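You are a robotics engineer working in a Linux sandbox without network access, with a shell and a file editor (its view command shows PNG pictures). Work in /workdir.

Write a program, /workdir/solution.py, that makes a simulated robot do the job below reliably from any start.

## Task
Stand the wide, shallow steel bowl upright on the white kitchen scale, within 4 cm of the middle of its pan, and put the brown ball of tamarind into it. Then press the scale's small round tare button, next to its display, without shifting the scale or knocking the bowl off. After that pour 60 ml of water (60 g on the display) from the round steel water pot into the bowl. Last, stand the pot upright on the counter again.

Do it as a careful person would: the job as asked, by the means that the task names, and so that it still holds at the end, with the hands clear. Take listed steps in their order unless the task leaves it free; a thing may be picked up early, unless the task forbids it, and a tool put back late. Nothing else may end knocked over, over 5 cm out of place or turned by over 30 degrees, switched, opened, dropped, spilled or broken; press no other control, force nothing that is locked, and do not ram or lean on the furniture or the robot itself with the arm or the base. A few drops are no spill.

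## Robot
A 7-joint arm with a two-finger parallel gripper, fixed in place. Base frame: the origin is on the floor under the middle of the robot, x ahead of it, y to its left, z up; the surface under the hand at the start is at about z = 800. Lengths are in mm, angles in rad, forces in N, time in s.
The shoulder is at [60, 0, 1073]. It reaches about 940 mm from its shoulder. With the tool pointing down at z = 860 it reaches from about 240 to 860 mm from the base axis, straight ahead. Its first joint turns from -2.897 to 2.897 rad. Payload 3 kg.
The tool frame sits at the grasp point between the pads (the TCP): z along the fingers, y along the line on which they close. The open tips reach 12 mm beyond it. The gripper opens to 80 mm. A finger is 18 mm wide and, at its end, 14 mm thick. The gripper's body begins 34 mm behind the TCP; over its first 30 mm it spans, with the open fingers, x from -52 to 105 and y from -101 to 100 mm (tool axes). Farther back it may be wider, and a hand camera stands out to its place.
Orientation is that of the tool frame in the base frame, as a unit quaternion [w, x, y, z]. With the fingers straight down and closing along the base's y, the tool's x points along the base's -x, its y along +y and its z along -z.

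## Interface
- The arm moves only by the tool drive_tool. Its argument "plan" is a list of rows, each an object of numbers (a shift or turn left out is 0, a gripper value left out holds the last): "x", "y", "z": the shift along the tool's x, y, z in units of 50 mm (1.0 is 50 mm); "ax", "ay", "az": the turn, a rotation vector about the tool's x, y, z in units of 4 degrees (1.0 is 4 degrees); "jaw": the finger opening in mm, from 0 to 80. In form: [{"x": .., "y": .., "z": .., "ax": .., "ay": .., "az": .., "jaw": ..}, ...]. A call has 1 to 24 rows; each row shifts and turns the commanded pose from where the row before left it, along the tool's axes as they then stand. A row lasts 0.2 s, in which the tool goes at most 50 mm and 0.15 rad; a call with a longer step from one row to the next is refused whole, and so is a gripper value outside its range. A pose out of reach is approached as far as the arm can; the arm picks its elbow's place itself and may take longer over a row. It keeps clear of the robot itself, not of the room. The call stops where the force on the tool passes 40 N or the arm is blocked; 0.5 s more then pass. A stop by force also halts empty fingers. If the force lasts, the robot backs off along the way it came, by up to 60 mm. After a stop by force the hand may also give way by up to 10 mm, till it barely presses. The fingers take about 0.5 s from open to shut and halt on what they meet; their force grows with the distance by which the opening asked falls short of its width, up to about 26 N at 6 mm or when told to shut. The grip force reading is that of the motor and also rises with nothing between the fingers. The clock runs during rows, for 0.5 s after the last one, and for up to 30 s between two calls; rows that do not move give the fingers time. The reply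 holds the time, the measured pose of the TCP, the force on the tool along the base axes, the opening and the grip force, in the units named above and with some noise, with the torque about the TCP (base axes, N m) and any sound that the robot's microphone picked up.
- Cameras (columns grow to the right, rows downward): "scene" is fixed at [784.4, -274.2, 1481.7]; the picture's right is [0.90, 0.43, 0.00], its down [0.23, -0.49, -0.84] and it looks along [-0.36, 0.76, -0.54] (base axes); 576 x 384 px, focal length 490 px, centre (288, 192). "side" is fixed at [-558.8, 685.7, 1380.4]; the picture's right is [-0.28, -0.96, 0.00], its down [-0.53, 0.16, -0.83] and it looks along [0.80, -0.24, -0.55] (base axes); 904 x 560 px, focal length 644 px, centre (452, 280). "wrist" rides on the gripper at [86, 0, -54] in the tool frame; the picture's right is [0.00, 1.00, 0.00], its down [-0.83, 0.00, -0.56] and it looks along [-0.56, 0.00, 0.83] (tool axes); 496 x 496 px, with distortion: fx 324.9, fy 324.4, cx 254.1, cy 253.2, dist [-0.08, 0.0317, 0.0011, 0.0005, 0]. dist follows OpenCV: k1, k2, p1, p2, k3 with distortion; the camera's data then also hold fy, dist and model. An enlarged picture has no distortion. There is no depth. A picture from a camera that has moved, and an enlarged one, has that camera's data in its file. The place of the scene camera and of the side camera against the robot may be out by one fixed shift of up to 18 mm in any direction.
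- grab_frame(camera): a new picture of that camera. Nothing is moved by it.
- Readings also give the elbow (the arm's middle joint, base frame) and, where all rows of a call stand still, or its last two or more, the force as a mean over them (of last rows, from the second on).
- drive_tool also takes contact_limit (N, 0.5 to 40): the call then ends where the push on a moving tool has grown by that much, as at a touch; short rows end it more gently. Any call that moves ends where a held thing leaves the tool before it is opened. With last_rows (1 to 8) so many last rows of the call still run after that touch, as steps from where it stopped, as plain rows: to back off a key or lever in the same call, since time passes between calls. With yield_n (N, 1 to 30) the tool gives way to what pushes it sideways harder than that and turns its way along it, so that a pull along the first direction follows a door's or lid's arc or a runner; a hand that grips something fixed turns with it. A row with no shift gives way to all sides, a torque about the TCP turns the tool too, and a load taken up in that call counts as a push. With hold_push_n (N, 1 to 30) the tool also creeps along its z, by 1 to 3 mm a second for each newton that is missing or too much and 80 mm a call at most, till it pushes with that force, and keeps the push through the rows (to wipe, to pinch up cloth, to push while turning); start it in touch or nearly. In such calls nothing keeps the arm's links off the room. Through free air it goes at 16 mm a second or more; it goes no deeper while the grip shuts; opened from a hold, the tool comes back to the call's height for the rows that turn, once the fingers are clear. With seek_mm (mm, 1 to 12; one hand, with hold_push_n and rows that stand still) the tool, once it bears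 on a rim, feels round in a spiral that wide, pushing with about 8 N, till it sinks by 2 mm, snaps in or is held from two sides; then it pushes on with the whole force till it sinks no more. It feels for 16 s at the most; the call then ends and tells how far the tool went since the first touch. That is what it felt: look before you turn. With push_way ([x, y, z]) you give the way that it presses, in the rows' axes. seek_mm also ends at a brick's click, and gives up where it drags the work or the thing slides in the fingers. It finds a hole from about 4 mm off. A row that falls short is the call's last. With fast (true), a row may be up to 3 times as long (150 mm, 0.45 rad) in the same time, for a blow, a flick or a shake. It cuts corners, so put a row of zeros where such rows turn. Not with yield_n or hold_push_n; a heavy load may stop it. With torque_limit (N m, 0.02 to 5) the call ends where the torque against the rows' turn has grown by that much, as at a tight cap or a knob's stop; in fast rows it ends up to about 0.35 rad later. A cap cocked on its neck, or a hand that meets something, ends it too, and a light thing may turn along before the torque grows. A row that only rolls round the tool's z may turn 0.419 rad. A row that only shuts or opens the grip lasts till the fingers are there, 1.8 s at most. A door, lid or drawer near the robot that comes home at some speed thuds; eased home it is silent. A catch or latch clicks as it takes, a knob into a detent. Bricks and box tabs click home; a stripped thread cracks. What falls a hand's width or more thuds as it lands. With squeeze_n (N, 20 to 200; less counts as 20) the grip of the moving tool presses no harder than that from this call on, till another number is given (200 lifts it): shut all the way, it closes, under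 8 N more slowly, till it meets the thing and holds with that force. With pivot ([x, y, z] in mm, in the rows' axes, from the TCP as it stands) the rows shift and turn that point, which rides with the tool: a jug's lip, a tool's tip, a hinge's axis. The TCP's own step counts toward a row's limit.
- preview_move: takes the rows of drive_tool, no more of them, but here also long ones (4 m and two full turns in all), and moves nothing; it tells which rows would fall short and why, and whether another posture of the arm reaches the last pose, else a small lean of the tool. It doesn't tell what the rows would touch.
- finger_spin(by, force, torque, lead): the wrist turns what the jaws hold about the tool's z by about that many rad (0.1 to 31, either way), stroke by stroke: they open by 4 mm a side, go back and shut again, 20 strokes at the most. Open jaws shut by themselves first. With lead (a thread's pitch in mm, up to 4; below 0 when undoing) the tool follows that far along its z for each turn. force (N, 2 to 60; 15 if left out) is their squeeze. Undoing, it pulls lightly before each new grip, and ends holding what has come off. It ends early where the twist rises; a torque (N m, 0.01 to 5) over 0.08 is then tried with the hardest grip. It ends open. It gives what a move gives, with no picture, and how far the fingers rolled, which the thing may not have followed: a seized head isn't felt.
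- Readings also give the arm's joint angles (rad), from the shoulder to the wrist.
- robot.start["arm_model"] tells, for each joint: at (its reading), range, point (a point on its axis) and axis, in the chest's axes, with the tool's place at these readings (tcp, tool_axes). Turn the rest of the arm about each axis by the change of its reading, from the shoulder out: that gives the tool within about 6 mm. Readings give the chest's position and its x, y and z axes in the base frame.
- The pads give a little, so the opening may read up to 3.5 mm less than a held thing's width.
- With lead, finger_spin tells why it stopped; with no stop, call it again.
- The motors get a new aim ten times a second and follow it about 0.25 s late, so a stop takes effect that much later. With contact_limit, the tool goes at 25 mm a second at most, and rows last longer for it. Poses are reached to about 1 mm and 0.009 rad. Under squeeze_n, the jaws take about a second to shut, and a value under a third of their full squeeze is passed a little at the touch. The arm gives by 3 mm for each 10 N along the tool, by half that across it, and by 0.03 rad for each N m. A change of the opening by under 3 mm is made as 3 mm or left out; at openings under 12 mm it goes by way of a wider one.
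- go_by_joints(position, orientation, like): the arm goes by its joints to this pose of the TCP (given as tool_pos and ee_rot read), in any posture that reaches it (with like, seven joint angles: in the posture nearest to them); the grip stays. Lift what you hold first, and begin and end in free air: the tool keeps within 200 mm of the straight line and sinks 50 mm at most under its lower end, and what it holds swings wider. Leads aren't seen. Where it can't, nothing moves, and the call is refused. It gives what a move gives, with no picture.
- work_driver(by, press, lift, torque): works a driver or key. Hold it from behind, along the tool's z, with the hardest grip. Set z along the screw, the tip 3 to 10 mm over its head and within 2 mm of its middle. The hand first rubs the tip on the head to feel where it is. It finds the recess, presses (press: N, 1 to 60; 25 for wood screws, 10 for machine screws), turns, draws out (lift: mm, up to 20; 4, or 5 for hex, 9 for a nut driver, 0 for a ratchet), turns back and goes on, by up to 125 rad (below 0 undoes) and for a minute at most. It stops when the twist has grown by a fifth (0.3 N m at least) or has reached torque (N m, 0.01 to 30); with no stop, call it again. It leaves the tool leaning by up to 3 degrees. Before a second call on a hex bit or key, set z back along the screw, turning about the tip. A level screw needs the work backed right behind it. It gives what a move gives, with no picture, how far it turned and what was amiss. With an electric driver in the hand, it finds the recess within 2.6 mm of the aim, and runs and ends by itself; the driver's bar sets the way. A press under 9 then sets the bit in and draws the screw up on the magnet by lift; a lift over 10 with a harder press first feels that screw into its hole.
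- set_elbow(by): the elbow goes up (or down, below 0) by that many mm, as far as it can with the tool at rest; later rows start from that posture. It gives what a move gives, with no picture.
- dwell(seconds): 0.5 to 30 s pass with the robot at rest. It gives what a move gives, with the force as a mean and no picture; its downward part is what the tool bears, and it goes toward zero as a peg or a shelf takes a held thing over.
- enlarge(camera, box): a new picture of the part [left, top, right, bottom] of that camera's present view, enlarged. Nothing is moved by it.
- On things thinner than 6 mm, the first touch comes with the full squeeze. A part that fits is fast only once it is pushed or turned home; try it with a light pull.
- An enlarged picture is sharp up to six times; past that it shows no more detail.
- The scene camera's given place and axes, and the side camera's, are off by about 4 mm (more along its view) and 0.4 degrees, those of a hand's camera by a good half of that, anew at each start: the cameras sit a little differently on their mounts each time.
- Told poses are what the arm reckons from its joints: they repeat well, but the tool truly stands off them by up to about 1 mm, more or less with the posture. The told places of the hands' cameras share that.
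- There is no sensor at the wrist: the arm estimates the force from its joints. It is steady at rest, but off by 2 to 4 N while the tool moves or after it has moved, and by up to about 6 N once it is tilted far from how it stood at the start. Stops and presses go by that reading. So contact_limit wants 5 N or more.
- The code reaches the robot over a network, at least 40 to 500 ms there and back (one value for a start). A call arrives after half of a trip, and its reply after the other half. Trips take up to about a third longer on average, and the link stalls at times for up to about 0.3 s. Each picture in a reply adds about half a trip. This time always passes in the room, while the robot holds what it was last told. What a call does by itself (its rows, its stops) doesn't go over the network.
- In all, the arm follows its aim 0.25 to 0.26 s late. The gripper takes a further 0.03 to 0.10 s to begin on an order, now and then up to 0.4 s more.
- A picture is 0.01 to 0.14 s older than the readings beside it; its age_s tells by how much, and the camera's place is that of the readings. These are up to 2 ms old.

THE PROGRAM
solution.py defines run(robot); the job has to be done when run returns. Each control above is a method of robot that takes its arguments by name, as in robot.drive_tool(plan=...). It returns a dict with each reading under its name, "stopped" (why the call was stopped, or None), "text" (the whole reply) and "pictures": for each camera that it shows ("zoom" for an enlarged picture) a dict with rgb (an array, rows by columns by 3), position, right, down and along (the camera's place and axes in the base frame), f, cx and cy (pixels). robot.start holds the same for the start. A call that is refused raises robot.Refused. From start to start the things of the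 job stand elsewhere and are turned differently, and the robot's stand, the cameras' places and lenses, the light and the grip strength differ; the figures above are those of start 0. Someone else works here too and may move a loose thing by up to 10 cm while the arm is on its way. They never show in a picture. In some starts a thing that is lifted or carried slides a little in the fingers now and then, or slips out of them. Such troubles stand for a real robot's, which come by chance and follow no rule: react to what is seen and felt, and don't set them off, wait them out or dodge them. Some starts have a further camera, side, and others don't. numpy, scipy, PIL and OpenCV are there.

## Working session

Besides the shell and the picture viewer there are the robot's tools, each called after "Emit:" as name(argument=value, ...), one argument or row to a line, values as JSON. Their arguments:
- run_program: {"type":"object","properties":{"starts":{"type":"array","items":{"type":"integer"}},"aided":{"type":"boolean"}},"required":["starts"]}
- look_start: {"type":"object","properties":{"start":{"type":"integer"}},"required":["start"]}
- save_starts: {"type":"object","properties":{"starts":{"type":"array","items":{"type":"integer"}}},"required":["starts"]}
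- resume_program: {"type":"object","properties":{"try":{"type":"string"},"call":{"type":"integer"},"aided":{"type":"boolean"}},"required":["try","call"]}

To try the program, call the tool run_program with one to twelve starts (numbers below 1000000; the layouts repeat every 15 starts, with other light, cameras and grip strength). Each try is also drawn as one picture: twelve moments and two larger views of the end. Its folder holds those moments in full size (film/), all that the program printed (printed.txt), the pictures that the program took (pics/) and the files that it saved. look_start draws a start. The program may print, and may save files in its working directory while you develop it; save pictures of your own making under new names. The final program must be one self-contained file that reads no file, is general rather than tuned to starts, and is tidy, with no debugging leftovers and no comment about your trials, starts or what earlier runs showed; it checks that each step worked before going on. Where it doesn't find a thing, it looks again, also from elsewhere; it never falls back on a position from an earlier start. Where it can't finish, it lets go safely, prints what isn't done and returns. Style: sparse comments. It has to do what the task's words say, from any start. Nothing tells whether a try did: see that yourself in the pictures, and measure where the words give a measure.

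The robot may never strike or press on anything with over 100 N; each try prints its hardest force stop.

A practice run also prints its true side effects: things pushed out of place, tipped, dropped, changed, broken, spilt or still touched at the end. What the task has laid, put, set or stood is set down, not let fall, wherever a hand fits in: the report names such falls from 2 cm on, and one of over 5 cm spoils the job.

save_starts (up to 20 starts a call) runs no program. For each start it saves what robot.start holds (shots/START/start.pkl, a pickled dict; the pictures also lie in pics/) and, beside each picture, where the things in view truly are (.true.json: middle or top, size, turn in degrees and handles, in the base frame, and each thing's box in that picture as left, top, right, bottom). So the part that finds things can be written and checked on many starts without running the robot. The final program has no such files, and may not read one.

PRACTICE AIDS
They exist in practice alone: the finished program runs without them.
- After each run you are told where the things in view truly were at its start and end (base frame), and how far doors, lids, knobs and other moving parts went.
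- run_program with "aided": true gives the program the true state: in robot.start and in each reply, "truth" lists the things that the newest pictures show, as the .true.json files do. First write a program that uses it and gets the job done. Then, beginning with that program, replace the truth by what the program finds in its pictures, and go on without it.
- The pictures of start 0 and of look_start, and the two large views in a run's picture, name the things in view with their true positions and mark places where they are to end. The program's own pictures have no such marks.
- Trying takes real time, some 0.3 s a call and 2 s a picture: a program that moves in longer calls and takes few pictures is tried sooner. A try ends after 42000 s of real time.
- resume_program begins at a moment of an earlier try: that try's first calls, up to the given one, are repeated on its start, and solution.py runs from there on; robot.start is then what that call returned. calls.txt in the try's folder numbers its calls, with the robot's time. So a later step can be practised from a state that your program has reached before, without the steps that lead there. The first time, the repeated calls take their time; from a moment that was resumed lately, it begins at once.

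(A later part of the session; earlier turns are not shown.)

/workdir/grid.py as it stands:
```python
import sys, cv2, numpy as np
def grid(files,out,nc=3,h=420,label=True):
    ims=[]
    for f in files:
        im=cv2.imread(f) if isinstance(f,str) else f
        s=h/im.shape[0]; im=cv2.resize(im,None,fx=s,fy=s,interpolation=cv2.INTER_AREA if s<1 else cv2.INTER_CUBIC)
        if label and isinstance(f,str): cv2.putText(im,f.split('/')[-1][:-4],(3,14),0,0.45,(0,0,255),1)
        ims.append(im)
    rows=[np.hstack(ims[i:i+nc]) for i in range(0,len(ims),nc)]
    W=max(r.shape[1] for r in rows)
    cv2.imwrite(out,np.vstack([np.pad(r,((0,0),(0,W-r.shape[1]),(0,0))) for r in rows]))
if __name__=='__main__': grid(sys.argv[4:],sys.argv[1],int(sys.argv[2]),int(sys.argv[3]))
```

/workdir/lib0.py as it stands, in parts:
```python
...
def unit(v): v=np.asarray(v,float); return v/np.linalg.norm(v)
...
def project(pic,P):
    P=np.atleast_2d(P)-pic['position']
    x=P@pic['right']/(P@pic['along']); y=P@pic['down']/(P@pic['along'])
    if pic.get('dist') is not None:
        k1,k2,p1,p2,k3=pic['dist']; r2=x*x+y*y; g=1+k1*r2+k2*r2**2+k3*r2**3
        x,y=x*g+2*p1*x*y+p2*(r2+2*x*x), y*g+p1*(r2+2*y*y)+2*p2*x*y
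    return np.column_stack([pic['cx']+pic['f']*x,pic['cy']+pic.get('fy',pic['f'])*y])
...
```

View /workdir/v/a.png

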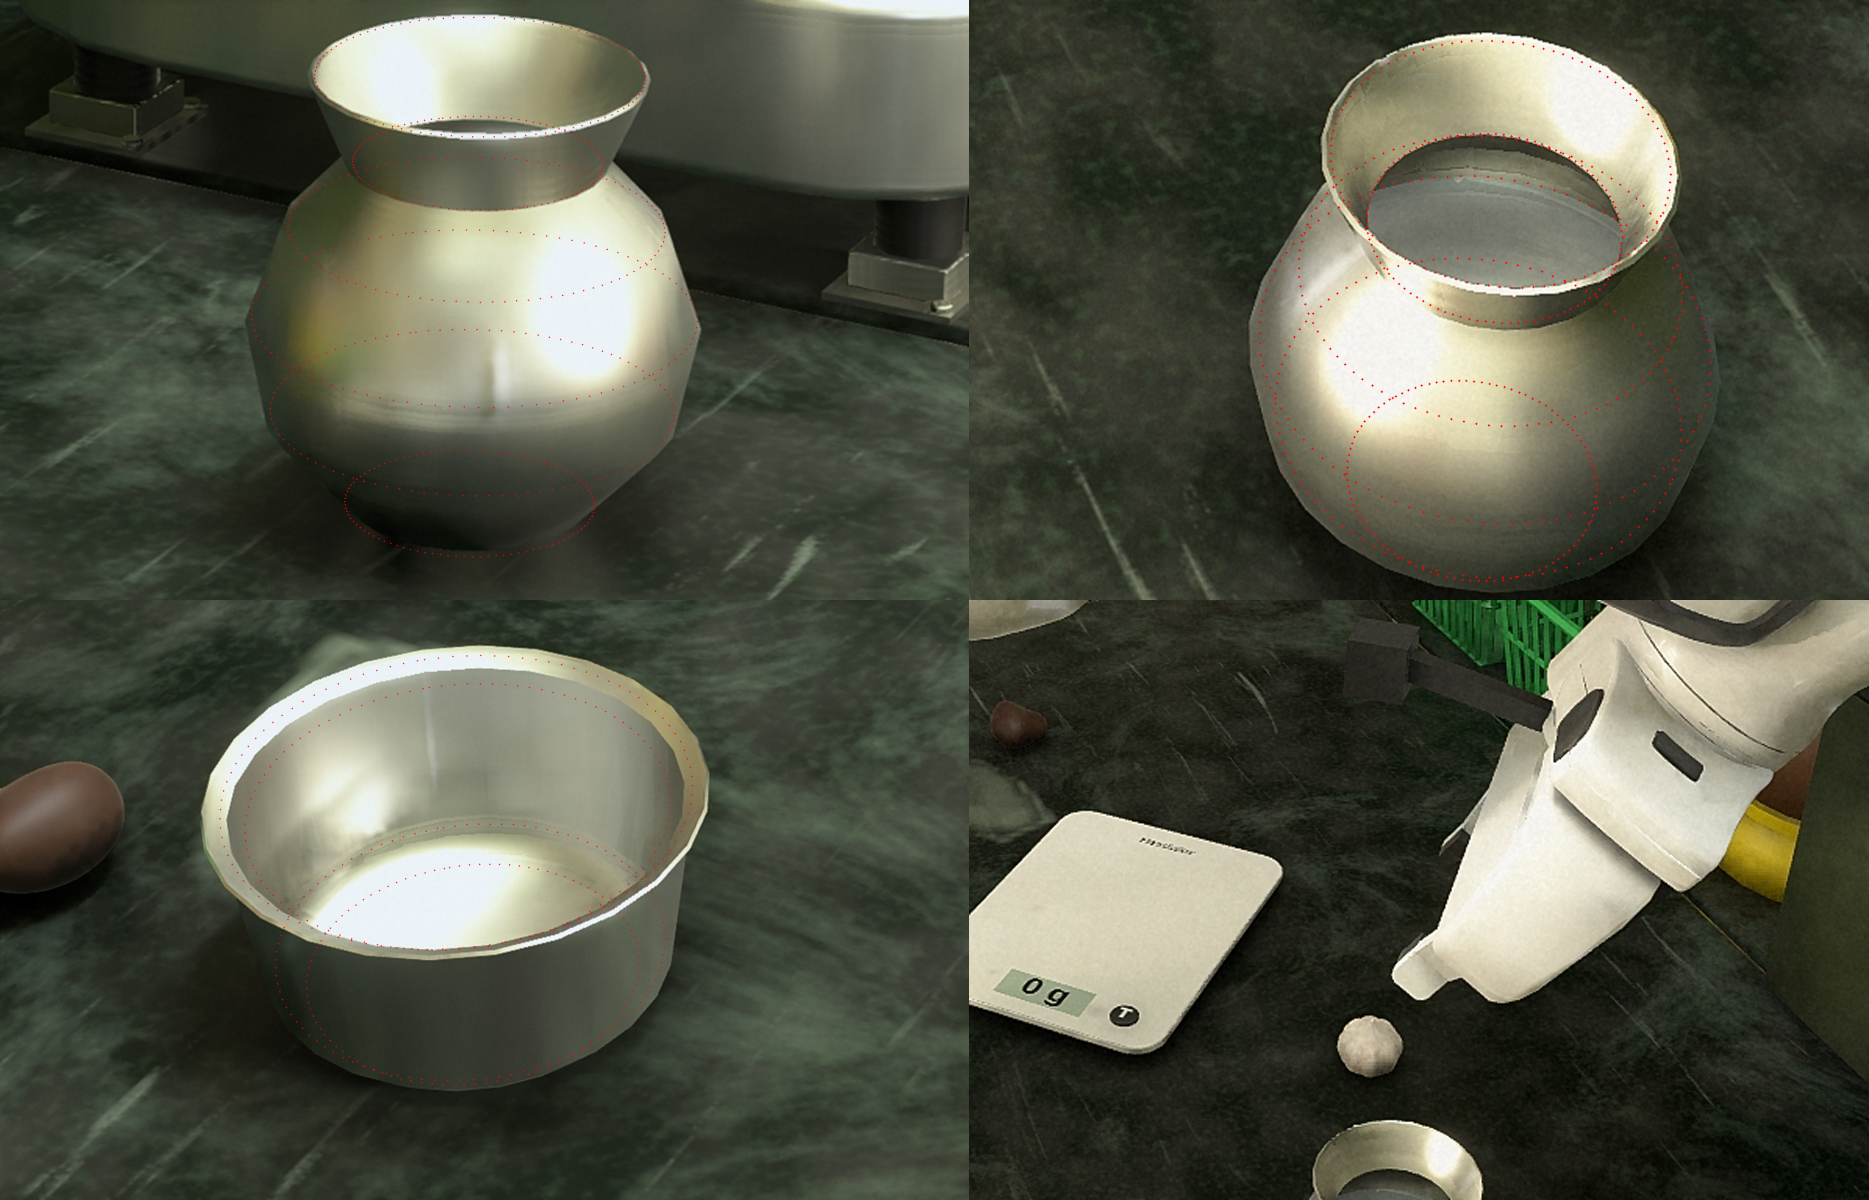

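```bash
cd /workdir; cat > layouts.py <<'E'
import pickle, json, glob, numpy as np
def load(s):
    d=pickle.load(open(f'/workdir/shots/{s}/start.pkl','rb')); T={}
    for f in glob.glob(f'/workdir/shots/{s}/pics/*.true.json'):
        for t in json.load(open(f))['things']: T[t['name']]=t
    return d,T
def cframe(T):
    c=T['granite counter']; a=np.radians(c['yaw']); R=np.array([[np.cos(a),-np.sin(a),0],[np.sin(a),np.cos(a),0],[0,0,1]]); return np.array(c['top']),R
if __name__=='__main__':
  for s in range(15):
    d,T=load(s); o,R=cframe(T); f=lambda p: np.round(R.T@(np.array(p)-o))[:2].astype(int)
    rr=lambda n: int(np.hypot(T[n]['centre'][0]-60,T[n]['centre'][1]))
    sc=T['kitchen scale']; rad=np.degrees(np.arctan2(sc['centre'][1],sc['centre'][0]-60))
    print(s,'shoulder',f([60,0,0]),'bowl',f(T['steel small bowl']['centre']),rr('steel small bowl'),'tam',f(T['tamarind pulp']['centre']),rr('tamarind pulp'),'scale',f(sc['centre']),rr('kitchen scale'),sc['yaw']-T['granite counter']['yaw'],'vs radial',round(sc['yaw']+90-rad),'pot',f(T['steel water pot']['centre']),rr('steel water pot'),'garlic',f(T['garlic']['centre']) if 'garlic' in T else '', 'tcp',f(d['tool_pos']))
E
python3 layouts.py
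cat > room.py <<'E'
from layouts import *; from lib0 import *
def ray(pic,u,v): return unit(pic['along']+pic['right']*(u-pic['cx'])/pic['f']+pic['down']*(v-pic['cy'])/pic['f'])
def tri(obs):
    A=np.zeros((3,3)); b=np.zeros(3)
    for s,u,v in obs:
        d,T=load(s); o,R=cframe(T); pic=d['pictures']['scene']; c=R.T@(pic['position']-o); r=R.T@ray(pic,u,v)
        M=np.eye(3)-np.outer(r,r); A+=M; b+=M@c
    return np.round(np.linalg.solve(A,b))
print('caddy bottom front corner', tri([(0,521,49),(9,543,497-384*1+0) ,(10,1084-576,139)]))
print('caddy top front', tri([(10,1105-576,64),(7,1062-576,925-768),(12,458,507-384)]))
print('tap tip', tri([(0,241,57),(7,1003-576,826-768),(12,450,440-384)]))
E
python3 room.py
```

```text
0 shoulder [ 142 -598] bowl [-254 -139] 605 tam [-279  -13] 720 scale [ -6 -27] 589 45.0 vs radial 30 pot [346   1] 632 garlic  tcp [ -99 -224]
1 shoulder [ 142 -598] bowl [-185 -186] 525 tam [-262  139] 839 scale [ 27 -89] 521 -23.0 vs radial -36 pot [ 412 -192] 487 garlic  tcp [-111 -232]
2 shoulder [ 192 -648] bowl [-202 -141] 642 tam [-144   30] 756 scale [   0 -115] 566 0.0 vs radial -20 pot [218 -70] 578 garlic [200  56] tcp [  96 -208]
3 shoulder [-107 -547] bowl [-202 -169] 389 tam [-337  203] 784 scale [ -14 -147] 410 -1.0 vs radial 12 pot [269   1] 665 garlic  tcp [-179 -106]
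4 shoulder [ 142 -598] bowl [-230 -122] 603 tam [-225   85] 774 scale [ -4 -64] 552 33.0 vs radial 18 pot [ 418 -285] 416 garlic [228  81] tcp [ 195 -164]
5 shoulder [ 143 -648] bowl [-193 -125] 621 tam [-402    9] 853 scale [ 31 -91] 568 0.0 vs radial -11 pot [ 423 -103] 612 garlic  tcp [ 292 -290]
6 shoulder [ 150 -580] bowl [-261 -142] 600 tam [-407 -145] 706 scale [-19 -72] 535 16.0 vs radial -2 pot [ 344 -136] 484 garlic [167  80] tcp [ 100 -148]
7 shoulder [-290 -590] bowl [-236 -147] 446 tam [-354  250] 842 scale [-17 -90] 569 0.0 vs radial 29 pot [ 351 -268] 717 garlic  tcp [-278 -106]
8 shoulder [   8 -548] bowl [-182 -129] 460 tam [-307   16] 645 scale [ 25 -71] 476 17.0 vs radial 19 pot [ 122 -295] 277 garlic [200 103] tcp [  74 -106]
9 shoulder [ 143 -648] bowl [-255 -145] 641 tam [-373  -89] 760 scale [-34 -64] 610 -19.0 vs radial -36 pot [ 266 -113] 548 garlic  tcp [-315 -439]
10 shoulder [-340 -640] bowl [-227 -177] 476 tam [-417  193] 836 scale [  5 -72] 664 7.0 vs radial 38 pot [ 309 -131] 824 garlic  tcp [ -75 -284]
11 shoulder [-208 -547] bowl [-196 -141] 406 tam [-425  170] 749 scale [ -1 -59] 530 0.0 vs radial 23 pot [323  67] 812 garlic  tcp [-121 -183]
12 shoulder [ 142 -598] bowl [-240 -145] 592 tam [-194   98] 772 scale [-35 -45] 580 13.0 vs radial -5 pot [189 -40] 559 garlic [199  54] tcp [  28 -100]
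13 shoulder [ 142 -598] bowl [-257 -173] 583 tam [-420  -13] 811 scale [-23 -20] 600 4.0 vs radial -12 pot [ 384 -182] 480 garlic [173  81] tcp [  50 -134]
14 shoulder [  93 -598] bowl [-257 -182] 543 tam [-262   30] 720 scale [ 33 -76] 525 -24.0 vs radial -30 pot [347 -95] 562 garlic  tcp [  65 -128]
caddy bottom front corner [282. 292. 463.]
caddy top front [247. 304. 566.]
tap tip [-790.  138.  163.]
```

```bash
cd /workdir; cat > ortho.py <<'E'
from layouts import *; from lib0 import *; from grid import grid
ims=[]
for s,cam in ((6,'scene'),(4,'scene'),(10,'scene'),(14,'scene')):
    d,T=load(s); o,R=cframe(T); pic=d['pictures'][cam]
    X,Y=np.meshgrid(np.arange(-800,800,2.),np.arange(600,-500,-2.))
    P=np.stack([X,Y,0*X],-1).reshape(-1,3)@R.T+o
    uv=project(pic,P).astype(np.float32).reshape(*X.shape,2)
    im=cv2.remap(np.ascontiguousarray(pic['rgb'][:,:,::-1]),uv[...,0],uv[...,1],cv2.INTER_LINEAR)
    cv2.rectangle(im,(400-210,300-150),(400+210,300+150),(0,0,255),1)
    for x in range(0,800,50): cv2.line(im,(x,295),(x,305),(0,255,255),1)
    for y in range(0,550,50): cv2.line(im,(395,y),(405,y),(0,255,255),1)
    ims.append(im)
grid(ims,'v/a.png',2,550)
E
python3 ortho.py
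```

```text
(no output)
```

View /workdir/v/a.png

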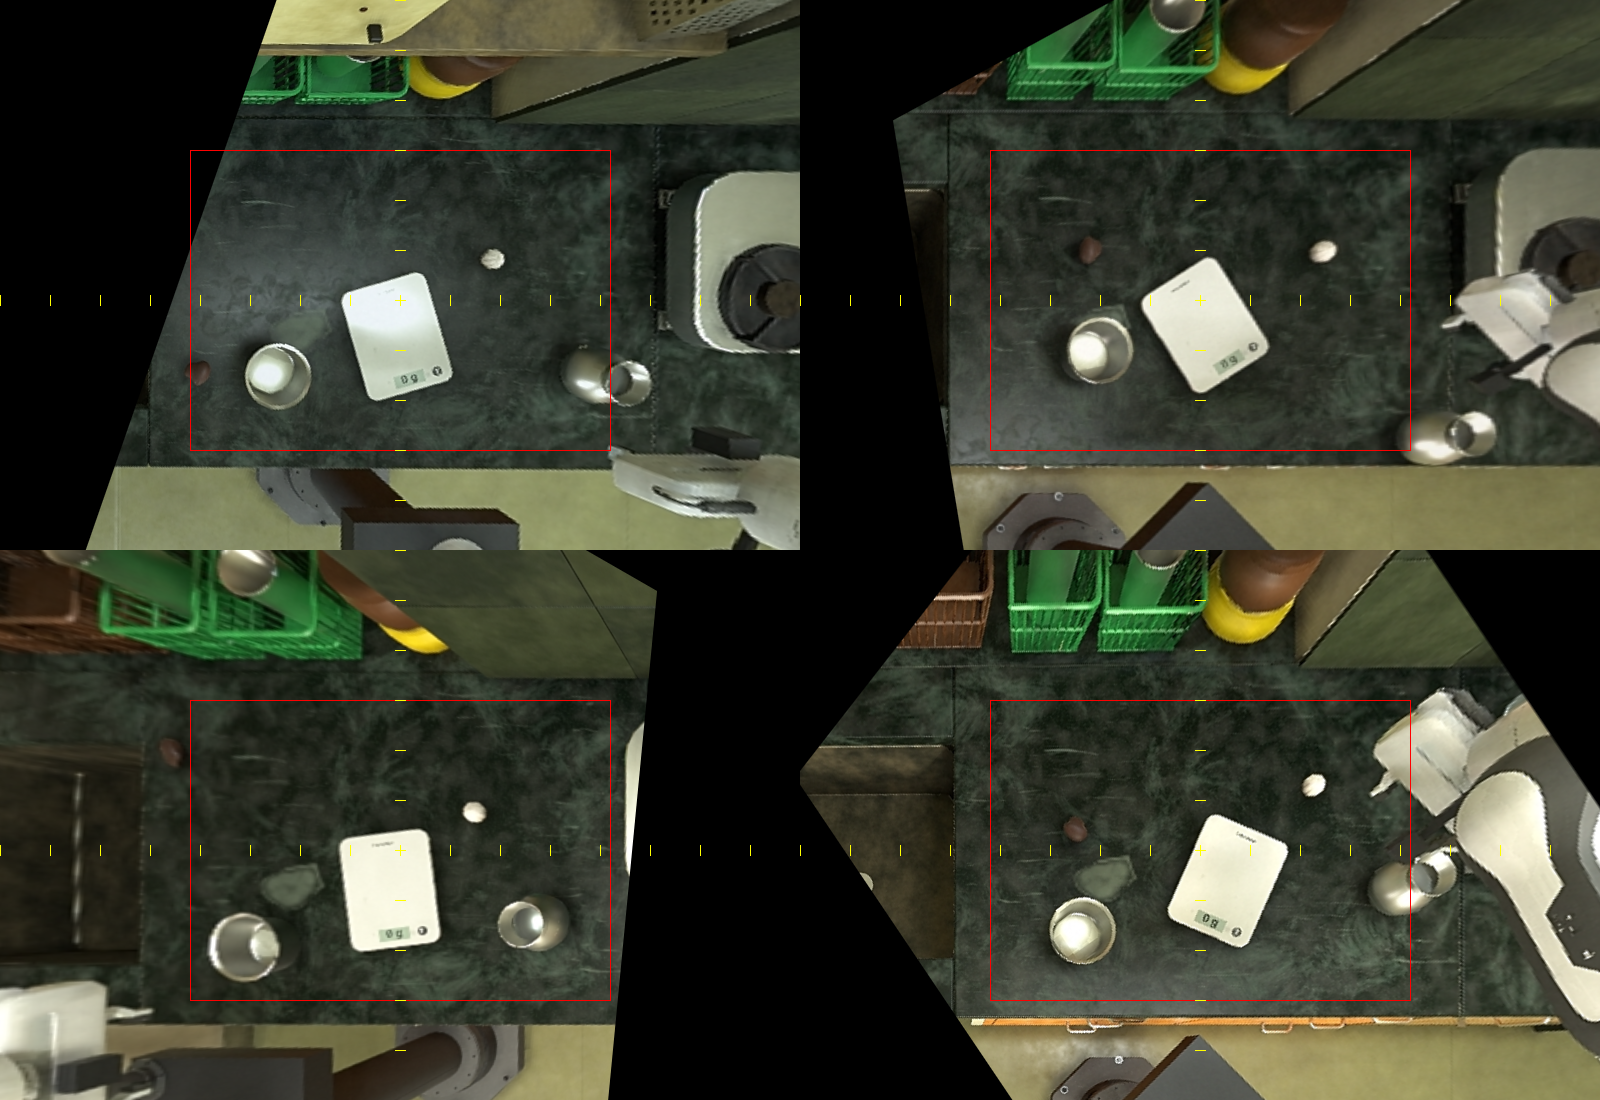

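```bash
cd /workdir
cat > lib1.py <<'E'
import numpy as np, cv2, pickle
from scipy.spatial.transform import Rotation as Rot
UP=np.array([0,0,1.])
def quat_R(q): return Rot.from_quat([q[1],q[2],q[3],q[0]]).as_matrix()
def R_quat(R):
    q=Rot.from_matrix(R).as_quat(); return [float(q[3]),float(q[0]),float(q[1]),float(q[2])]
def unit(v): v=np.asarray(v,float); return v/np.linalg.norm(v)
def rot(v): return cv2.Rodrigues(np.asarray(v,float))[0]
def rotvec(R): return Rot.from_matrix(R).as_rotvec()
def heading(a): return np.array([np.cos(a),np.sin(a),0.])
def frame_zy(z,y):
    z=unit(z); y=np.asarray(y,float); y=unit(y-z*(y@z)); return np.column_stack([np.cross(y,z),y,z])
def project(pic,P):
    P=np.atleast_2d(P)-pic['position']
    x=P@pic['right']/(P@pic['along']); y=P@pic['down']/(P@pic['along'])
    if pic.get('dist') is not None:
        k1,k2,p1,p2,k3=pic['dist']; r2=x*x+y*y; g=1+k1*r2+k2*r2**2+k3*r2**3
        x,y=x*g+2*p1*x*y+p2*(r2+2*x*x), y*g+p1*(r2+2*y*y)+2*p2*x*y
    return np.column_stack([pic['cx']+pic['f']*x,pic['cy']+pic.get('fy',pic['f'])*y])
class Kin:
    def __init__(s,start):
        m=start['arm_model']; o=np.array(start['chest position']); A=np.array(start['chest axes']).T
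        s.q0=np.array(m['at']); s.lim=np.array(m['range']); s.pt=np.array(m['point'])@A.T+o
        s.ax=np.array([unit(A@a) for a in m['axis']]); s.tcp=A@m['tcp']+o; s.R0=A@np.array(m['tool_axes']).T
    def fk(s,q):
        R=np.eye(3); t=np.zeros(3); P=[];A=[]
        for a,p,d in zip(s.ax,s.pt,q-s.q0):
            P.append(R@p+t); A.append(R@a); Q=rot(a*d); t=t+R@(p-Q@p); R=R@Q
        return R@s.tcp+t,R@s.R0,np.array(P),np.array(A)
    def ik(s,q,p,R,n=30):
        q=np.array(q,float)
        for i in range(n):
            pc,Rc,P,A=s.fk(q); e=np.r_[(p-pc)/300,cv2.Rodrigues(R@Rc.T)[0].ravel()]
            if np.linalg.norm(e)<2e-3: return q
            J=np.vstack([np.cross(A,pc-P).T/300,A.T])
            dq=J.T@np.linalg.solve(J@J.T+1e-3*np.eye(6),e)
            q=np.clip(q+dq*min(1,0.4/np.abs(dq).max()),s.lim[:,0],s.lim[:,1])
    def margin(s,q): return min((q-s.lim[:,0]).min(),(s.lim[:,1]-q).min(),(q[3]-0.47))
    def follow(s,q,poses):
        m=9
        for p,R in poses:
            q=s.ik(q,p,R)
            if q is None: return None,-1
            m=min(m,s.margin(q))
        return q,m
def line(p0,R0,p1,R1,step=40,turn=0.13):
    rv=rotvec(R0.T@R1); n=int(max(1,np.ceil(np.linalg.norm(p1-p0)/step),np.ceil(np.linalg.norm(rv)/turn)))
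    return [(p0+(p1-p0)*t,R0@rot(rv*t)) for t in np.arange(1,n+1)/n]
def arc(p0,R0,p1,R1,extra=0,step=40,turn=0.13,ease=False,o=np.array([60,0,0.])):
    q=Rot.from_matrix(R1@R0.T).as_quat(); yaw=(2*np.arctan2(q[2],q[3])+np.pi)%(2*np.pi)-np.pi+extra*2*np.pi
    rv=rotvec(R0.T@rot(-yaw*UP)@R1)
    a0,a1=[np.arctan2(*(p-o)[1::-1]) for p in (p0,p1)]; r0,r1=[np.hypot(*(p-o)[:2]) for p in (p0,p1)]
    L=np.linalg.norm([(a1-a0)*max(r0,r1),r1-r0,p1[2]-p0[2]])
    n=int(np.ceil(max(1,L/step,(abs(yaw)+np.linalg.norm(rv))/turn)*(1.57 if ease else 1)))
    T=np.arange(1,n+1)/n
    if ease: T=(1-np.cos(np.pi*T))/2
    return [(o+heading(a0+(a1-a0)*t)*(r0+(r1-r0)*t)+UP*(p0[2]+(p1[2]-p0[2])*t),rot(yaw*t*UP)@R0@rot(rv*t)) for t in T]
def rows_of(p,R,poses):
    out=[]
    for p1,R1 in poses:
        out.append(dict(zip(('x','y','z','ax','ay','az'),map(float,(*(R.T@(p1-p)/50),*(np.degrees(rotvec(R.T@R1))/4)))))); p,R=p1,R1
    return out
class Arm:
    def __init__(s,robot):
        s.r=robot; s.take(robot.start); s.kin=Kin(robot.start)
    def take(s,r):
        s.last=r; s.p=np.array(r['tool_pos'],float); s.R=quat_R(r['ee_rot']); s.q=np.array(r['joint angles']); return r
    def run(s,poses,jaw=None,tag='',**kw):
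        for i in range(0,len(poses),24):
            rows=rows_of(s.p,s.R,poses[i:i+24])
            if jaw is not None: rows[0]['jaw']=jaw
            r=s.take(s.r.drive_tool(plan=rows,**kw))
            if r['stopped']: break
        p,R=poses[-1]
        print(tag,'at',s.p,'err',np.round(s.p-p,1),round(Rot.from_matrix(s.R.T@R).magnitude(),3),'gap',r['finger_gap'],r['finger_force'],'F',r['ft_force'],r['ft_torque'],r['stopped'],'t',r['time'],np.round(s.q,2), [l for l in r['text'].split('\n') if 'sound' in l or 'hear' in l])
        return r
    def move(s,p,R=None,step=40,turn=0.13,**kw):
        return s.run(line(s.p,s.R,np.asarray(p,float),s.R if R is None else R,step,turn),**kw)
    def swing(s,p,R,step=40,turn=0.13,ease=False,**kw):
        best=max((arc(s.p,s.R,np.asarray(p,float),R,e,step,turn,ease) for e in (0,1,-1)),key=lambda P:min(0.1,s.kin.follow(s.q,P)[1]))
        return s.run(best,**kw)
    def jaw(s,w,n=1,**kw):
        r=s.take(s.r.drive_tool(plan=[{'jaw':w}]*n,**kw)); print('jaw',w,r['finger_gap'],r['finger_force'],r['ft_force'],r['stopped']); return r
    def save(s,pic,name):
        pickle.dump(pic,open(name+'.pkl','wb')); cv2.imwrite(name+'.png',pic['rgb'][:,:,::-1]); return pic
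    def shot(s,cam,name):
        r=s.r.grab_frame(camera=cam); s.seen=r; return s.save(r['pictures'][cam],name)
    def zoom(s,cam,P,half,name,pic=None):
        pic=pic or s.r.start['pictures'][cam]
        u,v=project(pic,P)[0]; h=half*pic['f']/((np.array(P)-pic['position'])@pic['along'])
        r=s.r.enlarge(camera=cam,box=[int(u-h),int(v-h),int(u+h),int(v+h)]); s.seen=r
        return s.save(r['pictures']['zoom'],name)
def truth(r,name):
    for x in r['truth']:
        if x['name']==name: return x
E
cat lib1.py > solution.py; cat >> solution.py <<'E'
def run(robot):
    a=Arm(robot); S=robot.start; D=np.radians
    pot=np.array(truth(S,'steel water pot')['centre']); bowl=np.array(truth(S,'steel small bowl')['centre']); tam=np.array(truth(S,'tamarind pulp')['centre'])
    sc=truth(S,'kitchen scale'); pan=np.array(truth(S,'kitchen scale pan')['top']); btn=np.array(truth(S,'kitchen scale tare button')['centre'])
    print(robot.preview_move(plan=[{'x':-2},{'y':20}]))
    def show(name,P,h,thing):
        a.zoom('side',P,h,name); print('   ',name,truth(a.seen,thing))
    out=heading(D(0)); lean=D(8)
    R=frame_zy(-UP*np.cos(lean)-out*np.sin(lean),out)
    g=np.r_[bowl[:2],846]+out*54
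    a.swing(g+UP*80,R,jaw=40); a.shot('wrist','w0')
    a.move(g,R,step=20); show('b0',g,110,'steel small bowl')
    a.jaw(0); show('b1',g,110,'steel small bowl'); a.shot('wrist','w1')
    a.move(g+UP*50,R,step=20); show('b2',g+UP*50,110,'steel small bowl'); a.shot('wrist','w2')
    g2=np.r_[pan[:2],846+18]+out*54
    a.swing(g2+UP*32,R); a.move(g2+UP*6,R,step=15)
    a.move(g2-UP*8,R,step=5,contact_limit=6); show('b3',g2,140,'steel small bowl')
    a.jaw(30); a.move(g2+UP*80,R); show('b4',g2,140,'steel small bowl')
    a.zoom('scene',pan+[0,-104,0],40,'d1')
    R=frame_zy(-UP,heading(D(90)))
    g=np.r_[tam[:2],818]
    a.swing(g+UP*130,R,jaw=70); a.shot('wrist','w3')
    a.move(g,R,step=25); a.shot('wrist','w4')
    for w in range(56,30,-3):
        r=a.jaw(w)
        if r['finger_force']>5: break
    show('t1',g,60,'tamarind pulp')
    a.move(g+UP*110,R,step=25); show('t2',g+UP*110,60,'tamarind pulp'); a.shot('wrist','w5')
    g2=np.r_[pan[:2],818+27]
    a.swing(g2+UP*85,R); a.move(g2,R,step=15,contact_limit=8); a.shot('wrist','w6'); show('t3',g2,110,'tamarind pulp')
    a.jaw(a.last['finger_gap']+8); a.move(g2+UP*85,R,step=20); show('t4',g2,110,'tamarind pulp'); a.shot('wrist','w7')
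    a.zoom('scene',pan+[0,-104,0],40,'d2')
    away=unit((btn-pan)*[1,1,0]); lean=D(15)
    R=frame_zy(-UP*np.cos(lean)-away*np.sin(lean),np.cross(away,UP))
    g=np.r_[btn[:2],821]-R[:,2]*12
    a.swing(g+UP*100,R,jaw=0); a.move(g+UP*10,R); a.shot('wrist','w8')
    a.move(g-UP*6,R,step=2,contact_limit=7); a.zoom('scene',btn,90,'d3'); print(truth(a.seen,'kitchen scale tare button'))
    a.move(g+UP*100,R);a.zoom('scene',pan+[0,-104,0],40,'d4')
E
```

```text
(no output)
```

Emit:
run_program(
  starts=[0],
  aided=true,
)

```text
start 0: the program ran to its end; ended at 72 s after 50 calls; force stops 0; side effects: katori was dropped, not set down; picture: runs/003_start0/film.png
truly, at the start (base frame, mm): steel small bowl middle [104.0, 604.0, 829.0], turned -64.0 degrees; kitchen scale pan top [359.0, 526.0, 818.0], turned 0.0 degrees; tamarind pulp middle [175.0, 711.0, 812.0], turned 143.0 degrees; kitchen scale tare button middle [414.0, 422.0, 819.0], slid to -0.0 (shut 0.0, open 2.0); steel water pot middle [628.0, 279.0, 854.0], turned 161.0 degrees; granite counter top [382.0, 523.0, 800.0], turned -45.0 degrees; kitchen scale middle [359.0, 508.0, 809.0], turned 0.0 degrees
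truly, at the end (base frame, mm): steel small bowl middle [365.0, 525.0, 847.0], turned -57.0 degrees; kitchen scale pan top [359.0, 526.0, 818.0], turned 0.0 degrees; tamarind pulp middle [352.0, 535.0, 834.0], turned -164.0 degrees; kitchen scale tare button middle [414.0, 422.0, 819.0], slid to -0.0 (shut 0.0, open 2.0); steel water pot middle [628.0, 279.0, 854.0], turned 161.0 degrees; granite counter top [382.0, 523.0, 800.0], turned -45.0 degrees; kitchen scale middle [359.0, 508.0, 809.0], turned 0.0 degrees; garlic middle [556.0, 462.0, 816.0], turned -45.0 degrees; sink side top drawer middle [220.0, 510.0, 614.0], slid to 0.0 (shut 0.0, open 368.0)
truly, parts that move: kitchen scale tare button slides from 0 (shut) to 2 (open) mm: -0 at the start, -0 to 1.5 on the way, -0 at the end; sink side top drawer slides from 0 (shut) to 368 (open) mm: 0 at the start, 0 to 0 on the way, 0 at the end; sink side middle drawer slides from 0 (shut) to 368 (open) mm: 0 at the start, 0 to 0 on the way, 0 at the end
t 38.2 [ 1.96  1.04 -0.76  1.41  0.78  1.    1.03] []
jaw 56 55.7 0.0 [0.5, 0.4, -1.9] None
jaw 53 52.8 0.1 [0.6, 0.4, -2.0] None
jaw 50 50.5 2.5 [0.5, 0.5, -2.1] None
jaw 47 48.7 8.0 [0.5, 0.3, -2.0] None
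    t1 {'name': 'tamarind pulp', 'centre': [175.0, 712.0, 812.0], 'size': [50.0, 50.0, 30.0], 'yaw': 144.0, 'tilt': 22, 'foot_top_z': [786.0, 839.0]}
 at [174.8 709.8 928.7] err [-0.2 -1.2  0.7] 0.007 gap 48.7 8.1 F [0.9, 0.7, -1.6] [-0.21, 0.12, 0.15] None t 46.0 [ 2.02  0.87 -0.85  1.43  0.68  1.14  1.07] []
    t2 {'name': 'tamarind pulp', 'centre': [175.0, 711.0, 923.0], 'size': [50.0, 50.0, 30.0], 'yaw': 144.0, 'tilt': 21, 'foot_top_z': [897.0, 949.0]}
 at [359.1 526.  928.9] err [ 0.1  0.  -1.1] 0.004 gap 48.7 8.3 F [-0.9, -0.9, -1.3] [0.1, -0.11, 0.07] None t 49.0 [ 1.98  0.6  -1.01  1.96  0.64  0.94  0.64] []
 at [359.2 526.3 845.6] err [0.2 0.3 0.6] 0.004 gap 48.7 8.0 F [-1.0, 1.4, -1.2] [-0.11, -0.13, 0.02] None t 53.1 [ 1.88  0.73 -0.87  1.96  0.78  0.81  0.56] []
    t3 {'name': 'tamarind pulp', 'centre': [359.0, 528.0, 840.0], 'size': [50.0, 50.0, 30.0], 'yaw': 144.0, 'tilt': 21, 'foot_top_z': [814.0, 866.0]}
jaw 56.7 51.9 0.1 [-1.3, 1.2, -1.1] None
 at [359.  526.3 929.4] err [ 0.   0.3 -0.6] 0.005 gap 51.9 0.1 F [-0.4, 1.2, -2.7] [-0.26, -0.1, -0.12] None t 61.1 [ 1.99  0.61 -1.03  1.96  0.65  0.95  0.63] []
    t4 {'name': 'tamarind pulp', 'centre': [360.0, 528.0, 918.0], 'size': [50.0, 50.0, 30.0], 'yaw': 145.0, 'tilt': 23, 'foot_top_z': [891.0, 945.0]}
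 at [415.5 419.1 934.1] err [ 0.  -0.2  1.5] 0.005 gap 0.0 17.0 F [-2.3, 1.7, -0.5] [-0.32, -0.32, -0.04] None t 66.4 [ 1.49  0.22 -0.68  2.24  0.61  0.72 -1.68] []
 at [416.2 419.3 841.7] err [ 0.7  0.  -0.9] 0.003 gap 0.0 16.9 F [-0.7, 1.8, -0.4] [-0.44, -0.02, -0.03] None t 67.7 [ 1.4   0.44 -0.56  2.22  0.89  0.62 -1.91] []
 at [415.6 419.3 832.9] err [0.1 0.  6.3] 0.009 gap 0.0 16.6 F [-0.5, 2.2, 2.0] [-0.22, -0.07, 0.15] stopped in row 8: the force on the tool changed by as much as was asked; the commanded pose now lies on the row's line, as far along as the tool got t 70.3 [ 1.4   0.46 -0.54  2.21  0.9   0.61 -1.91] ['heard: click']
{'name': 'kitchen scale tare button', 'centre': [414.0, 422.0, 818.0], 'handles': [[414.0, 422.0, 819.0]], 'moves': 'slides', 'axis': [0.0, 0.0, -1.0], 'now': 1.5, 'shut_open': [0.0, 2.0]}
 at [414.5 418.3 931.7] err [-1.  -1.  -0.9] 0.004 gap 0.0 17.3 F [-2.0, -0.4, -1.8] [-0.08, -0.27, -0.23] None t 71.9 [ 1.47  0.22 -0.65  2.25  0.59  0.72 -1.67] []
```

```bash
cd /workdir/runs/003_start0; head -n 24 printed.txt | cut -c1-900; python3 ../../grid.py ../../v/a.png 4 300 b0.png b1.png b2.png b3.png w1.png w3.png w4.png w6.png t1.png t3.png t4.png w7.png d1.png d2.png d3.png d4.png
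```

```text
{'stopped': None, 'text': 'would fall short: row 2 (row 2: the arm is stretched; short by 729.0 mm and 0.0 rad; no clear posture reaches the last pose from here)', 'would fall short': 'row 2 (row 2: the arm is stretched; short by 729.0 mm and 0.0 rad; no clear posture reaches the last pose from here)', 'truth': [{'name': 'steel small bowl', 'centre': [104.0, 604.0, 829.0], 'size': [115.0, 116.0, 57.0], 'yaw': -64.0, 'tilt': 0, 'foot_top_z': [800.0, 857.0]}, {'name': 'kitchen scale pan', 'top': [359.0, 526.0, 818.0], 'size': [146.0, 140.0], 'yaw': 0.0}, {'name': 'tamarind pulp', 'centre': [175.0, 711.0, 812.0], 'size': [50.0, 50.0, 30.0], 'yaw': 143.0, 'tilt': 22, 'foot_top_z': [786.0, 839.0]}, {'name': 'kitchen scale tare button', 'centre': [414.0, 422.0, 819.0], 'handles': [[414.0, 422.0, 821.0]], 'moves': 'slides', 'axis': [0.0, 0.0, -1.0], 'now': -0.0, 'shut_open': [0.0, 2.0]}, {'name
 at [159.2 603.8 925.7] err [ 1.2 -0.2 -0.3] 0.006 gap 40.0 0.0 F [-0.4, 1.2, -0.1] [-0.08, 0.01, 0.11] None t 9.2 [ 1.37  0.38  0.01  1.94  0.18  0.86 -3.44] []
 at [157.8 605.3 846.9] err [-0.2  1.3  0.9] 0.003 gap 40.0 0.1 F [1.1, 1.7, 0.0] [-0.2, 0.02, 0.11] None t 10.9 [ 1.34  0.52  0.05  1.95  0.17  0.7  -3.46] []
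    b0 {'name': 'steel small bowl', 'centre': [104.0, 604.0, 829.0], 'size': [115.0, 116.0, 57.0], 'yaw': -64.0, 'tilt': 0, 'foot_top_z': [800.0, 857.0]}
jaw 0 2.9 26.2 [0.3, 1.1, 0.3] None
    b1 {'name': 'steel small bowl', 'centre': [106.0, 600.0, 829.0], 'size': [115.0, 116.0, 57.0], 'yaw': -60.0, 'tilt': 0, 'foot_top_z': [800.0, 857.0]}
 at [157.6 603.4 896. ] err [-0.4 -0.6  0. ] 0.006 gap 2.9 25.7 F [-0.2, 2.2, -3.1] [-0.3, -0.09, -0.11] None t 14.3 [ 1.36  0.42  0.03  1.96  0.17  0.79 -3.45] []
    b2 {'name': 'steel small bowl', 'centre': [106.0, 599.0, 877.0], 'size': [115.0, 116.0, 57.0], 'yaw': -60.0, 'tilt': 1, 'foot_top_z': [848.0, 907.0]}
 at [413.2 526.3 895.9] err [ 0.2  0.3 -0.1] 0.004 gap 2.9 26.1 F [-1.1, 1.5, -1.2] [-0.23, -0.29, 0.1] None t 26.9 [ 1.85  0.89 -1.1   1.75  0.97  1.22  1.98] []
 at [413.5 525.7 871. ] err [ 0.5 -0.3  1. ] 0.002 gap 2.9 26.0 F [-0.9, 1.5, -1.0] [-0.07, -0.38, 0.06] None t 28.0 [ 1.83  0.92 -1.06  1.75  0.99  1.19  1.96] []
 at [413.2 526.1 864.9] err [0.2 0.1 8.9] 0.004 gap 2.9 26.1 F [-0.9, 1.9, 0.9] [-0.28, -0.08, 0.05] stopped in row 4: the force on the tool changed by as much as was asked; the commanded pose now lies on the row's line, as far along as the tool got t 29.4 [ 1.82  0.93 -1.05  1.75  0.99  1.18  1.96] []
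    b3 {'name': 'steel small bowl', 'centre': [362.0, 521.0, 847.0], 'size': [115.0, 116.0, 57.0], 'yaw': -60.0, 'tilt': 0, 'foot_top_z': [818.0, 875.0]}
jaw 30 29.9 0.0 [-0.6, 1.9, -0.4] None
 at [412.5 526.  943.6] err [-0.5  0.  -0.4] 0.005 gap 29.9 0.1 F [-0.4, 0.7, 0.0] [-0.1, -0.12, 0.05] None t 31.9 [ 1.87  0.83 -1.16  1.73  0.89  1.29  2.02] []
    b4 {'name': 'steel small bowl', 'centre': [361.0, 521.0, 847.0], 'size': [115.0, 116.0, 57.0], 'yaw': -60.0, 'tilt': 0, 'foot_top_z': [818.0, 875.0]}
 at [173.6 710.5 947.9] err [-1.4 -0.5 -0.1] 0.006 gap 69.9 0.1 F [-0.4, 2.5, -0.4] [-0.24, -0.26, 0.0] None t 36.1 [ 2.02  0.85 -0.85  1.41  0.65  1.18  1.08] []
 at [175.2 711.  817.8] err [ 0.2  0.  -0.2] 0.004 gap 69.9 0.1 F [-0.2, -1.0, -1.1] [0.16, -0.15, 0.03] None t 38.2 [ 1.96  1.04 -0.76  1.41  0.78  1.    1.03] []
jaw 56 55.7 0.0 [0.5, 0.4, -1.9] None
jaw 53 52.8 0.1 [0.6, 0.4, -2.0] None
jaw 50 50.5 2.5 [0.5, 0.5, -2.1] None
jaw 47 48.7 8.0 [0.5, 0.3, -2.0] None
    t1 {'name': 'tamarind pulp', 'centre': [175.0, 712.0, 812.0], 'size': [50.0, 50.0, 30.0], 'yaw': 144.0, 'tilt': 22, 'foot_top_z': [786.0, 839.0]}
 at [174.8 709.8 928.7] err [-0.2 -1.2  0.7] 0.007 gap 48.7 8.1 F [0.9, 0.7, -1.6] [-0.21, 0.12, 0.15] None t 46.0 [ 2.02  0.87 -0.85  1.43  0.68  1.14  1.07] []
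    t2 {'name': 'tamarind pulp', 'centre': [175.0, 711.0, 923.0], 'size': [50.0, 50.0, 30.0], 'yaw': 144.0, 'tilt': 21, 'foot_top_z': [897.0, 949.0]}
```

View /workdir/v/a.png

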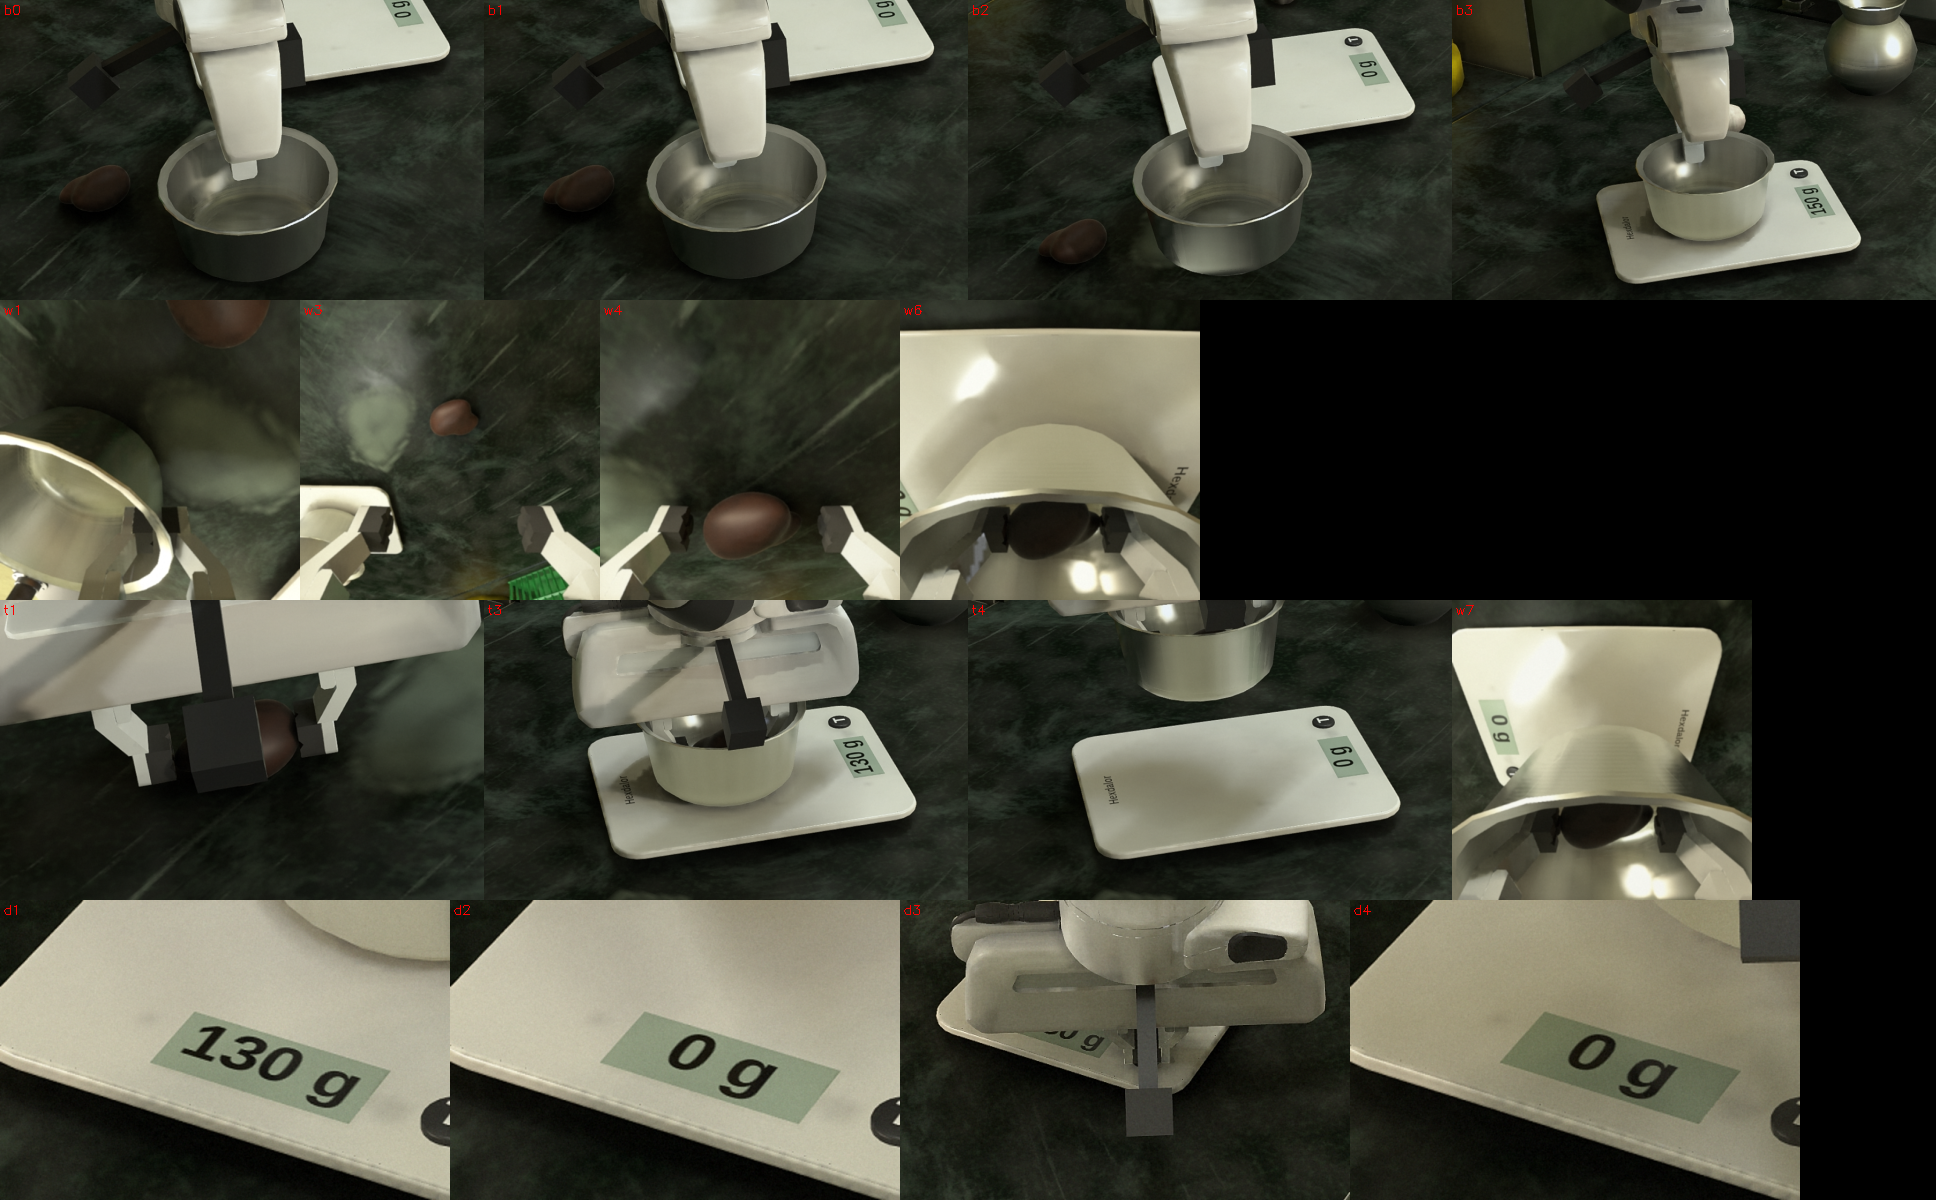

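```bash
cd /workdir
cat lib1.py > solution.py; cat >> solution.py <<'E'
def run(robot):
    a=Arm(robot); S=robot.start; D=np.radians
    pot=np.array([628,279,800.]); bowl=np.array([365,525,818.]); disp=np.array([359,422,818.])
    def show(name,P,h,thing):
        a.zoom('side',P,h,name,side); print('   ',name,truth(a.seen,thing))
    side=a.shot('side','s0'); scene=a.shot('scene','sc0')
    def grasp(c,d):
        R=frame_zy(-UP*np.cos(D(24))+d*np.sin(D(24)),d); return c-d*34.4+UP*98.8,R
    g,R=grasp(pot,heading(D(86)))
    a.move(a.p+UP*60)
    a.swing(g-R[:,2]*80,R,jaw=30); a.shot('wrist','w0')
    a.move(g,R,step=20,contact_limit=10); show('p0',g,90,'steel water pot')
    a.jaw(0); show('p1',g,90,'steel water pot'); a.shot('wrist','w1')
    a.move(g+UP*60,R,step=10); show('p2',g+UP*60,90,'steel water pot'); a.shot('wrist','w2')
    print(robot.dwell(seconds=1)['text'])
    d=heading(D(120)); ax=np.cross(UP,d)
    g0,R0=grasp(np.zeros(3),d); lip=d*39+UP*107
    prof=np.array([(29,0),(49,24),(53,48),(44.5,70),(39,107)])
    def pose(th):
        low=(-(prof[:,0]-39)*np.sin(th)+(prof[:,1]-107)*np.cos(th)).min()
        L=bowl-d*15+UP*(57+12-low); Q=rot(ax*th)
        return L+Q@(g0-lip),Q@R0
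    p,R=pose(0); a.move(np.r_[a.p[:2],p[2]],step=15)
    a.swing(p,R,step=25,turn=0.08,ease=True); show('p3',bowl+UP*110,150,'steel water pot')
    a.run([pose(D(t)) for t in range(2,41,2)])
    for t in range(40,70,3):
        a.run([pose(D(t+k)) for k in (1,2,3)]); robot.dwell(seconds=1.5)
        a.zoom('scene',disp,45,f'd{t+3}',scene)
        if t%2==0: show(f'q{t+3}',bowl+UP*90,130,'steel water pot'); a.shot('wrist',f'wq{t+3}')
    a.run([pose(D(t)) for t in range(68,-1,-3)]); show('p4',bowl+UP*110,150,'steel water pot')
E
```

```text
(no output)
```

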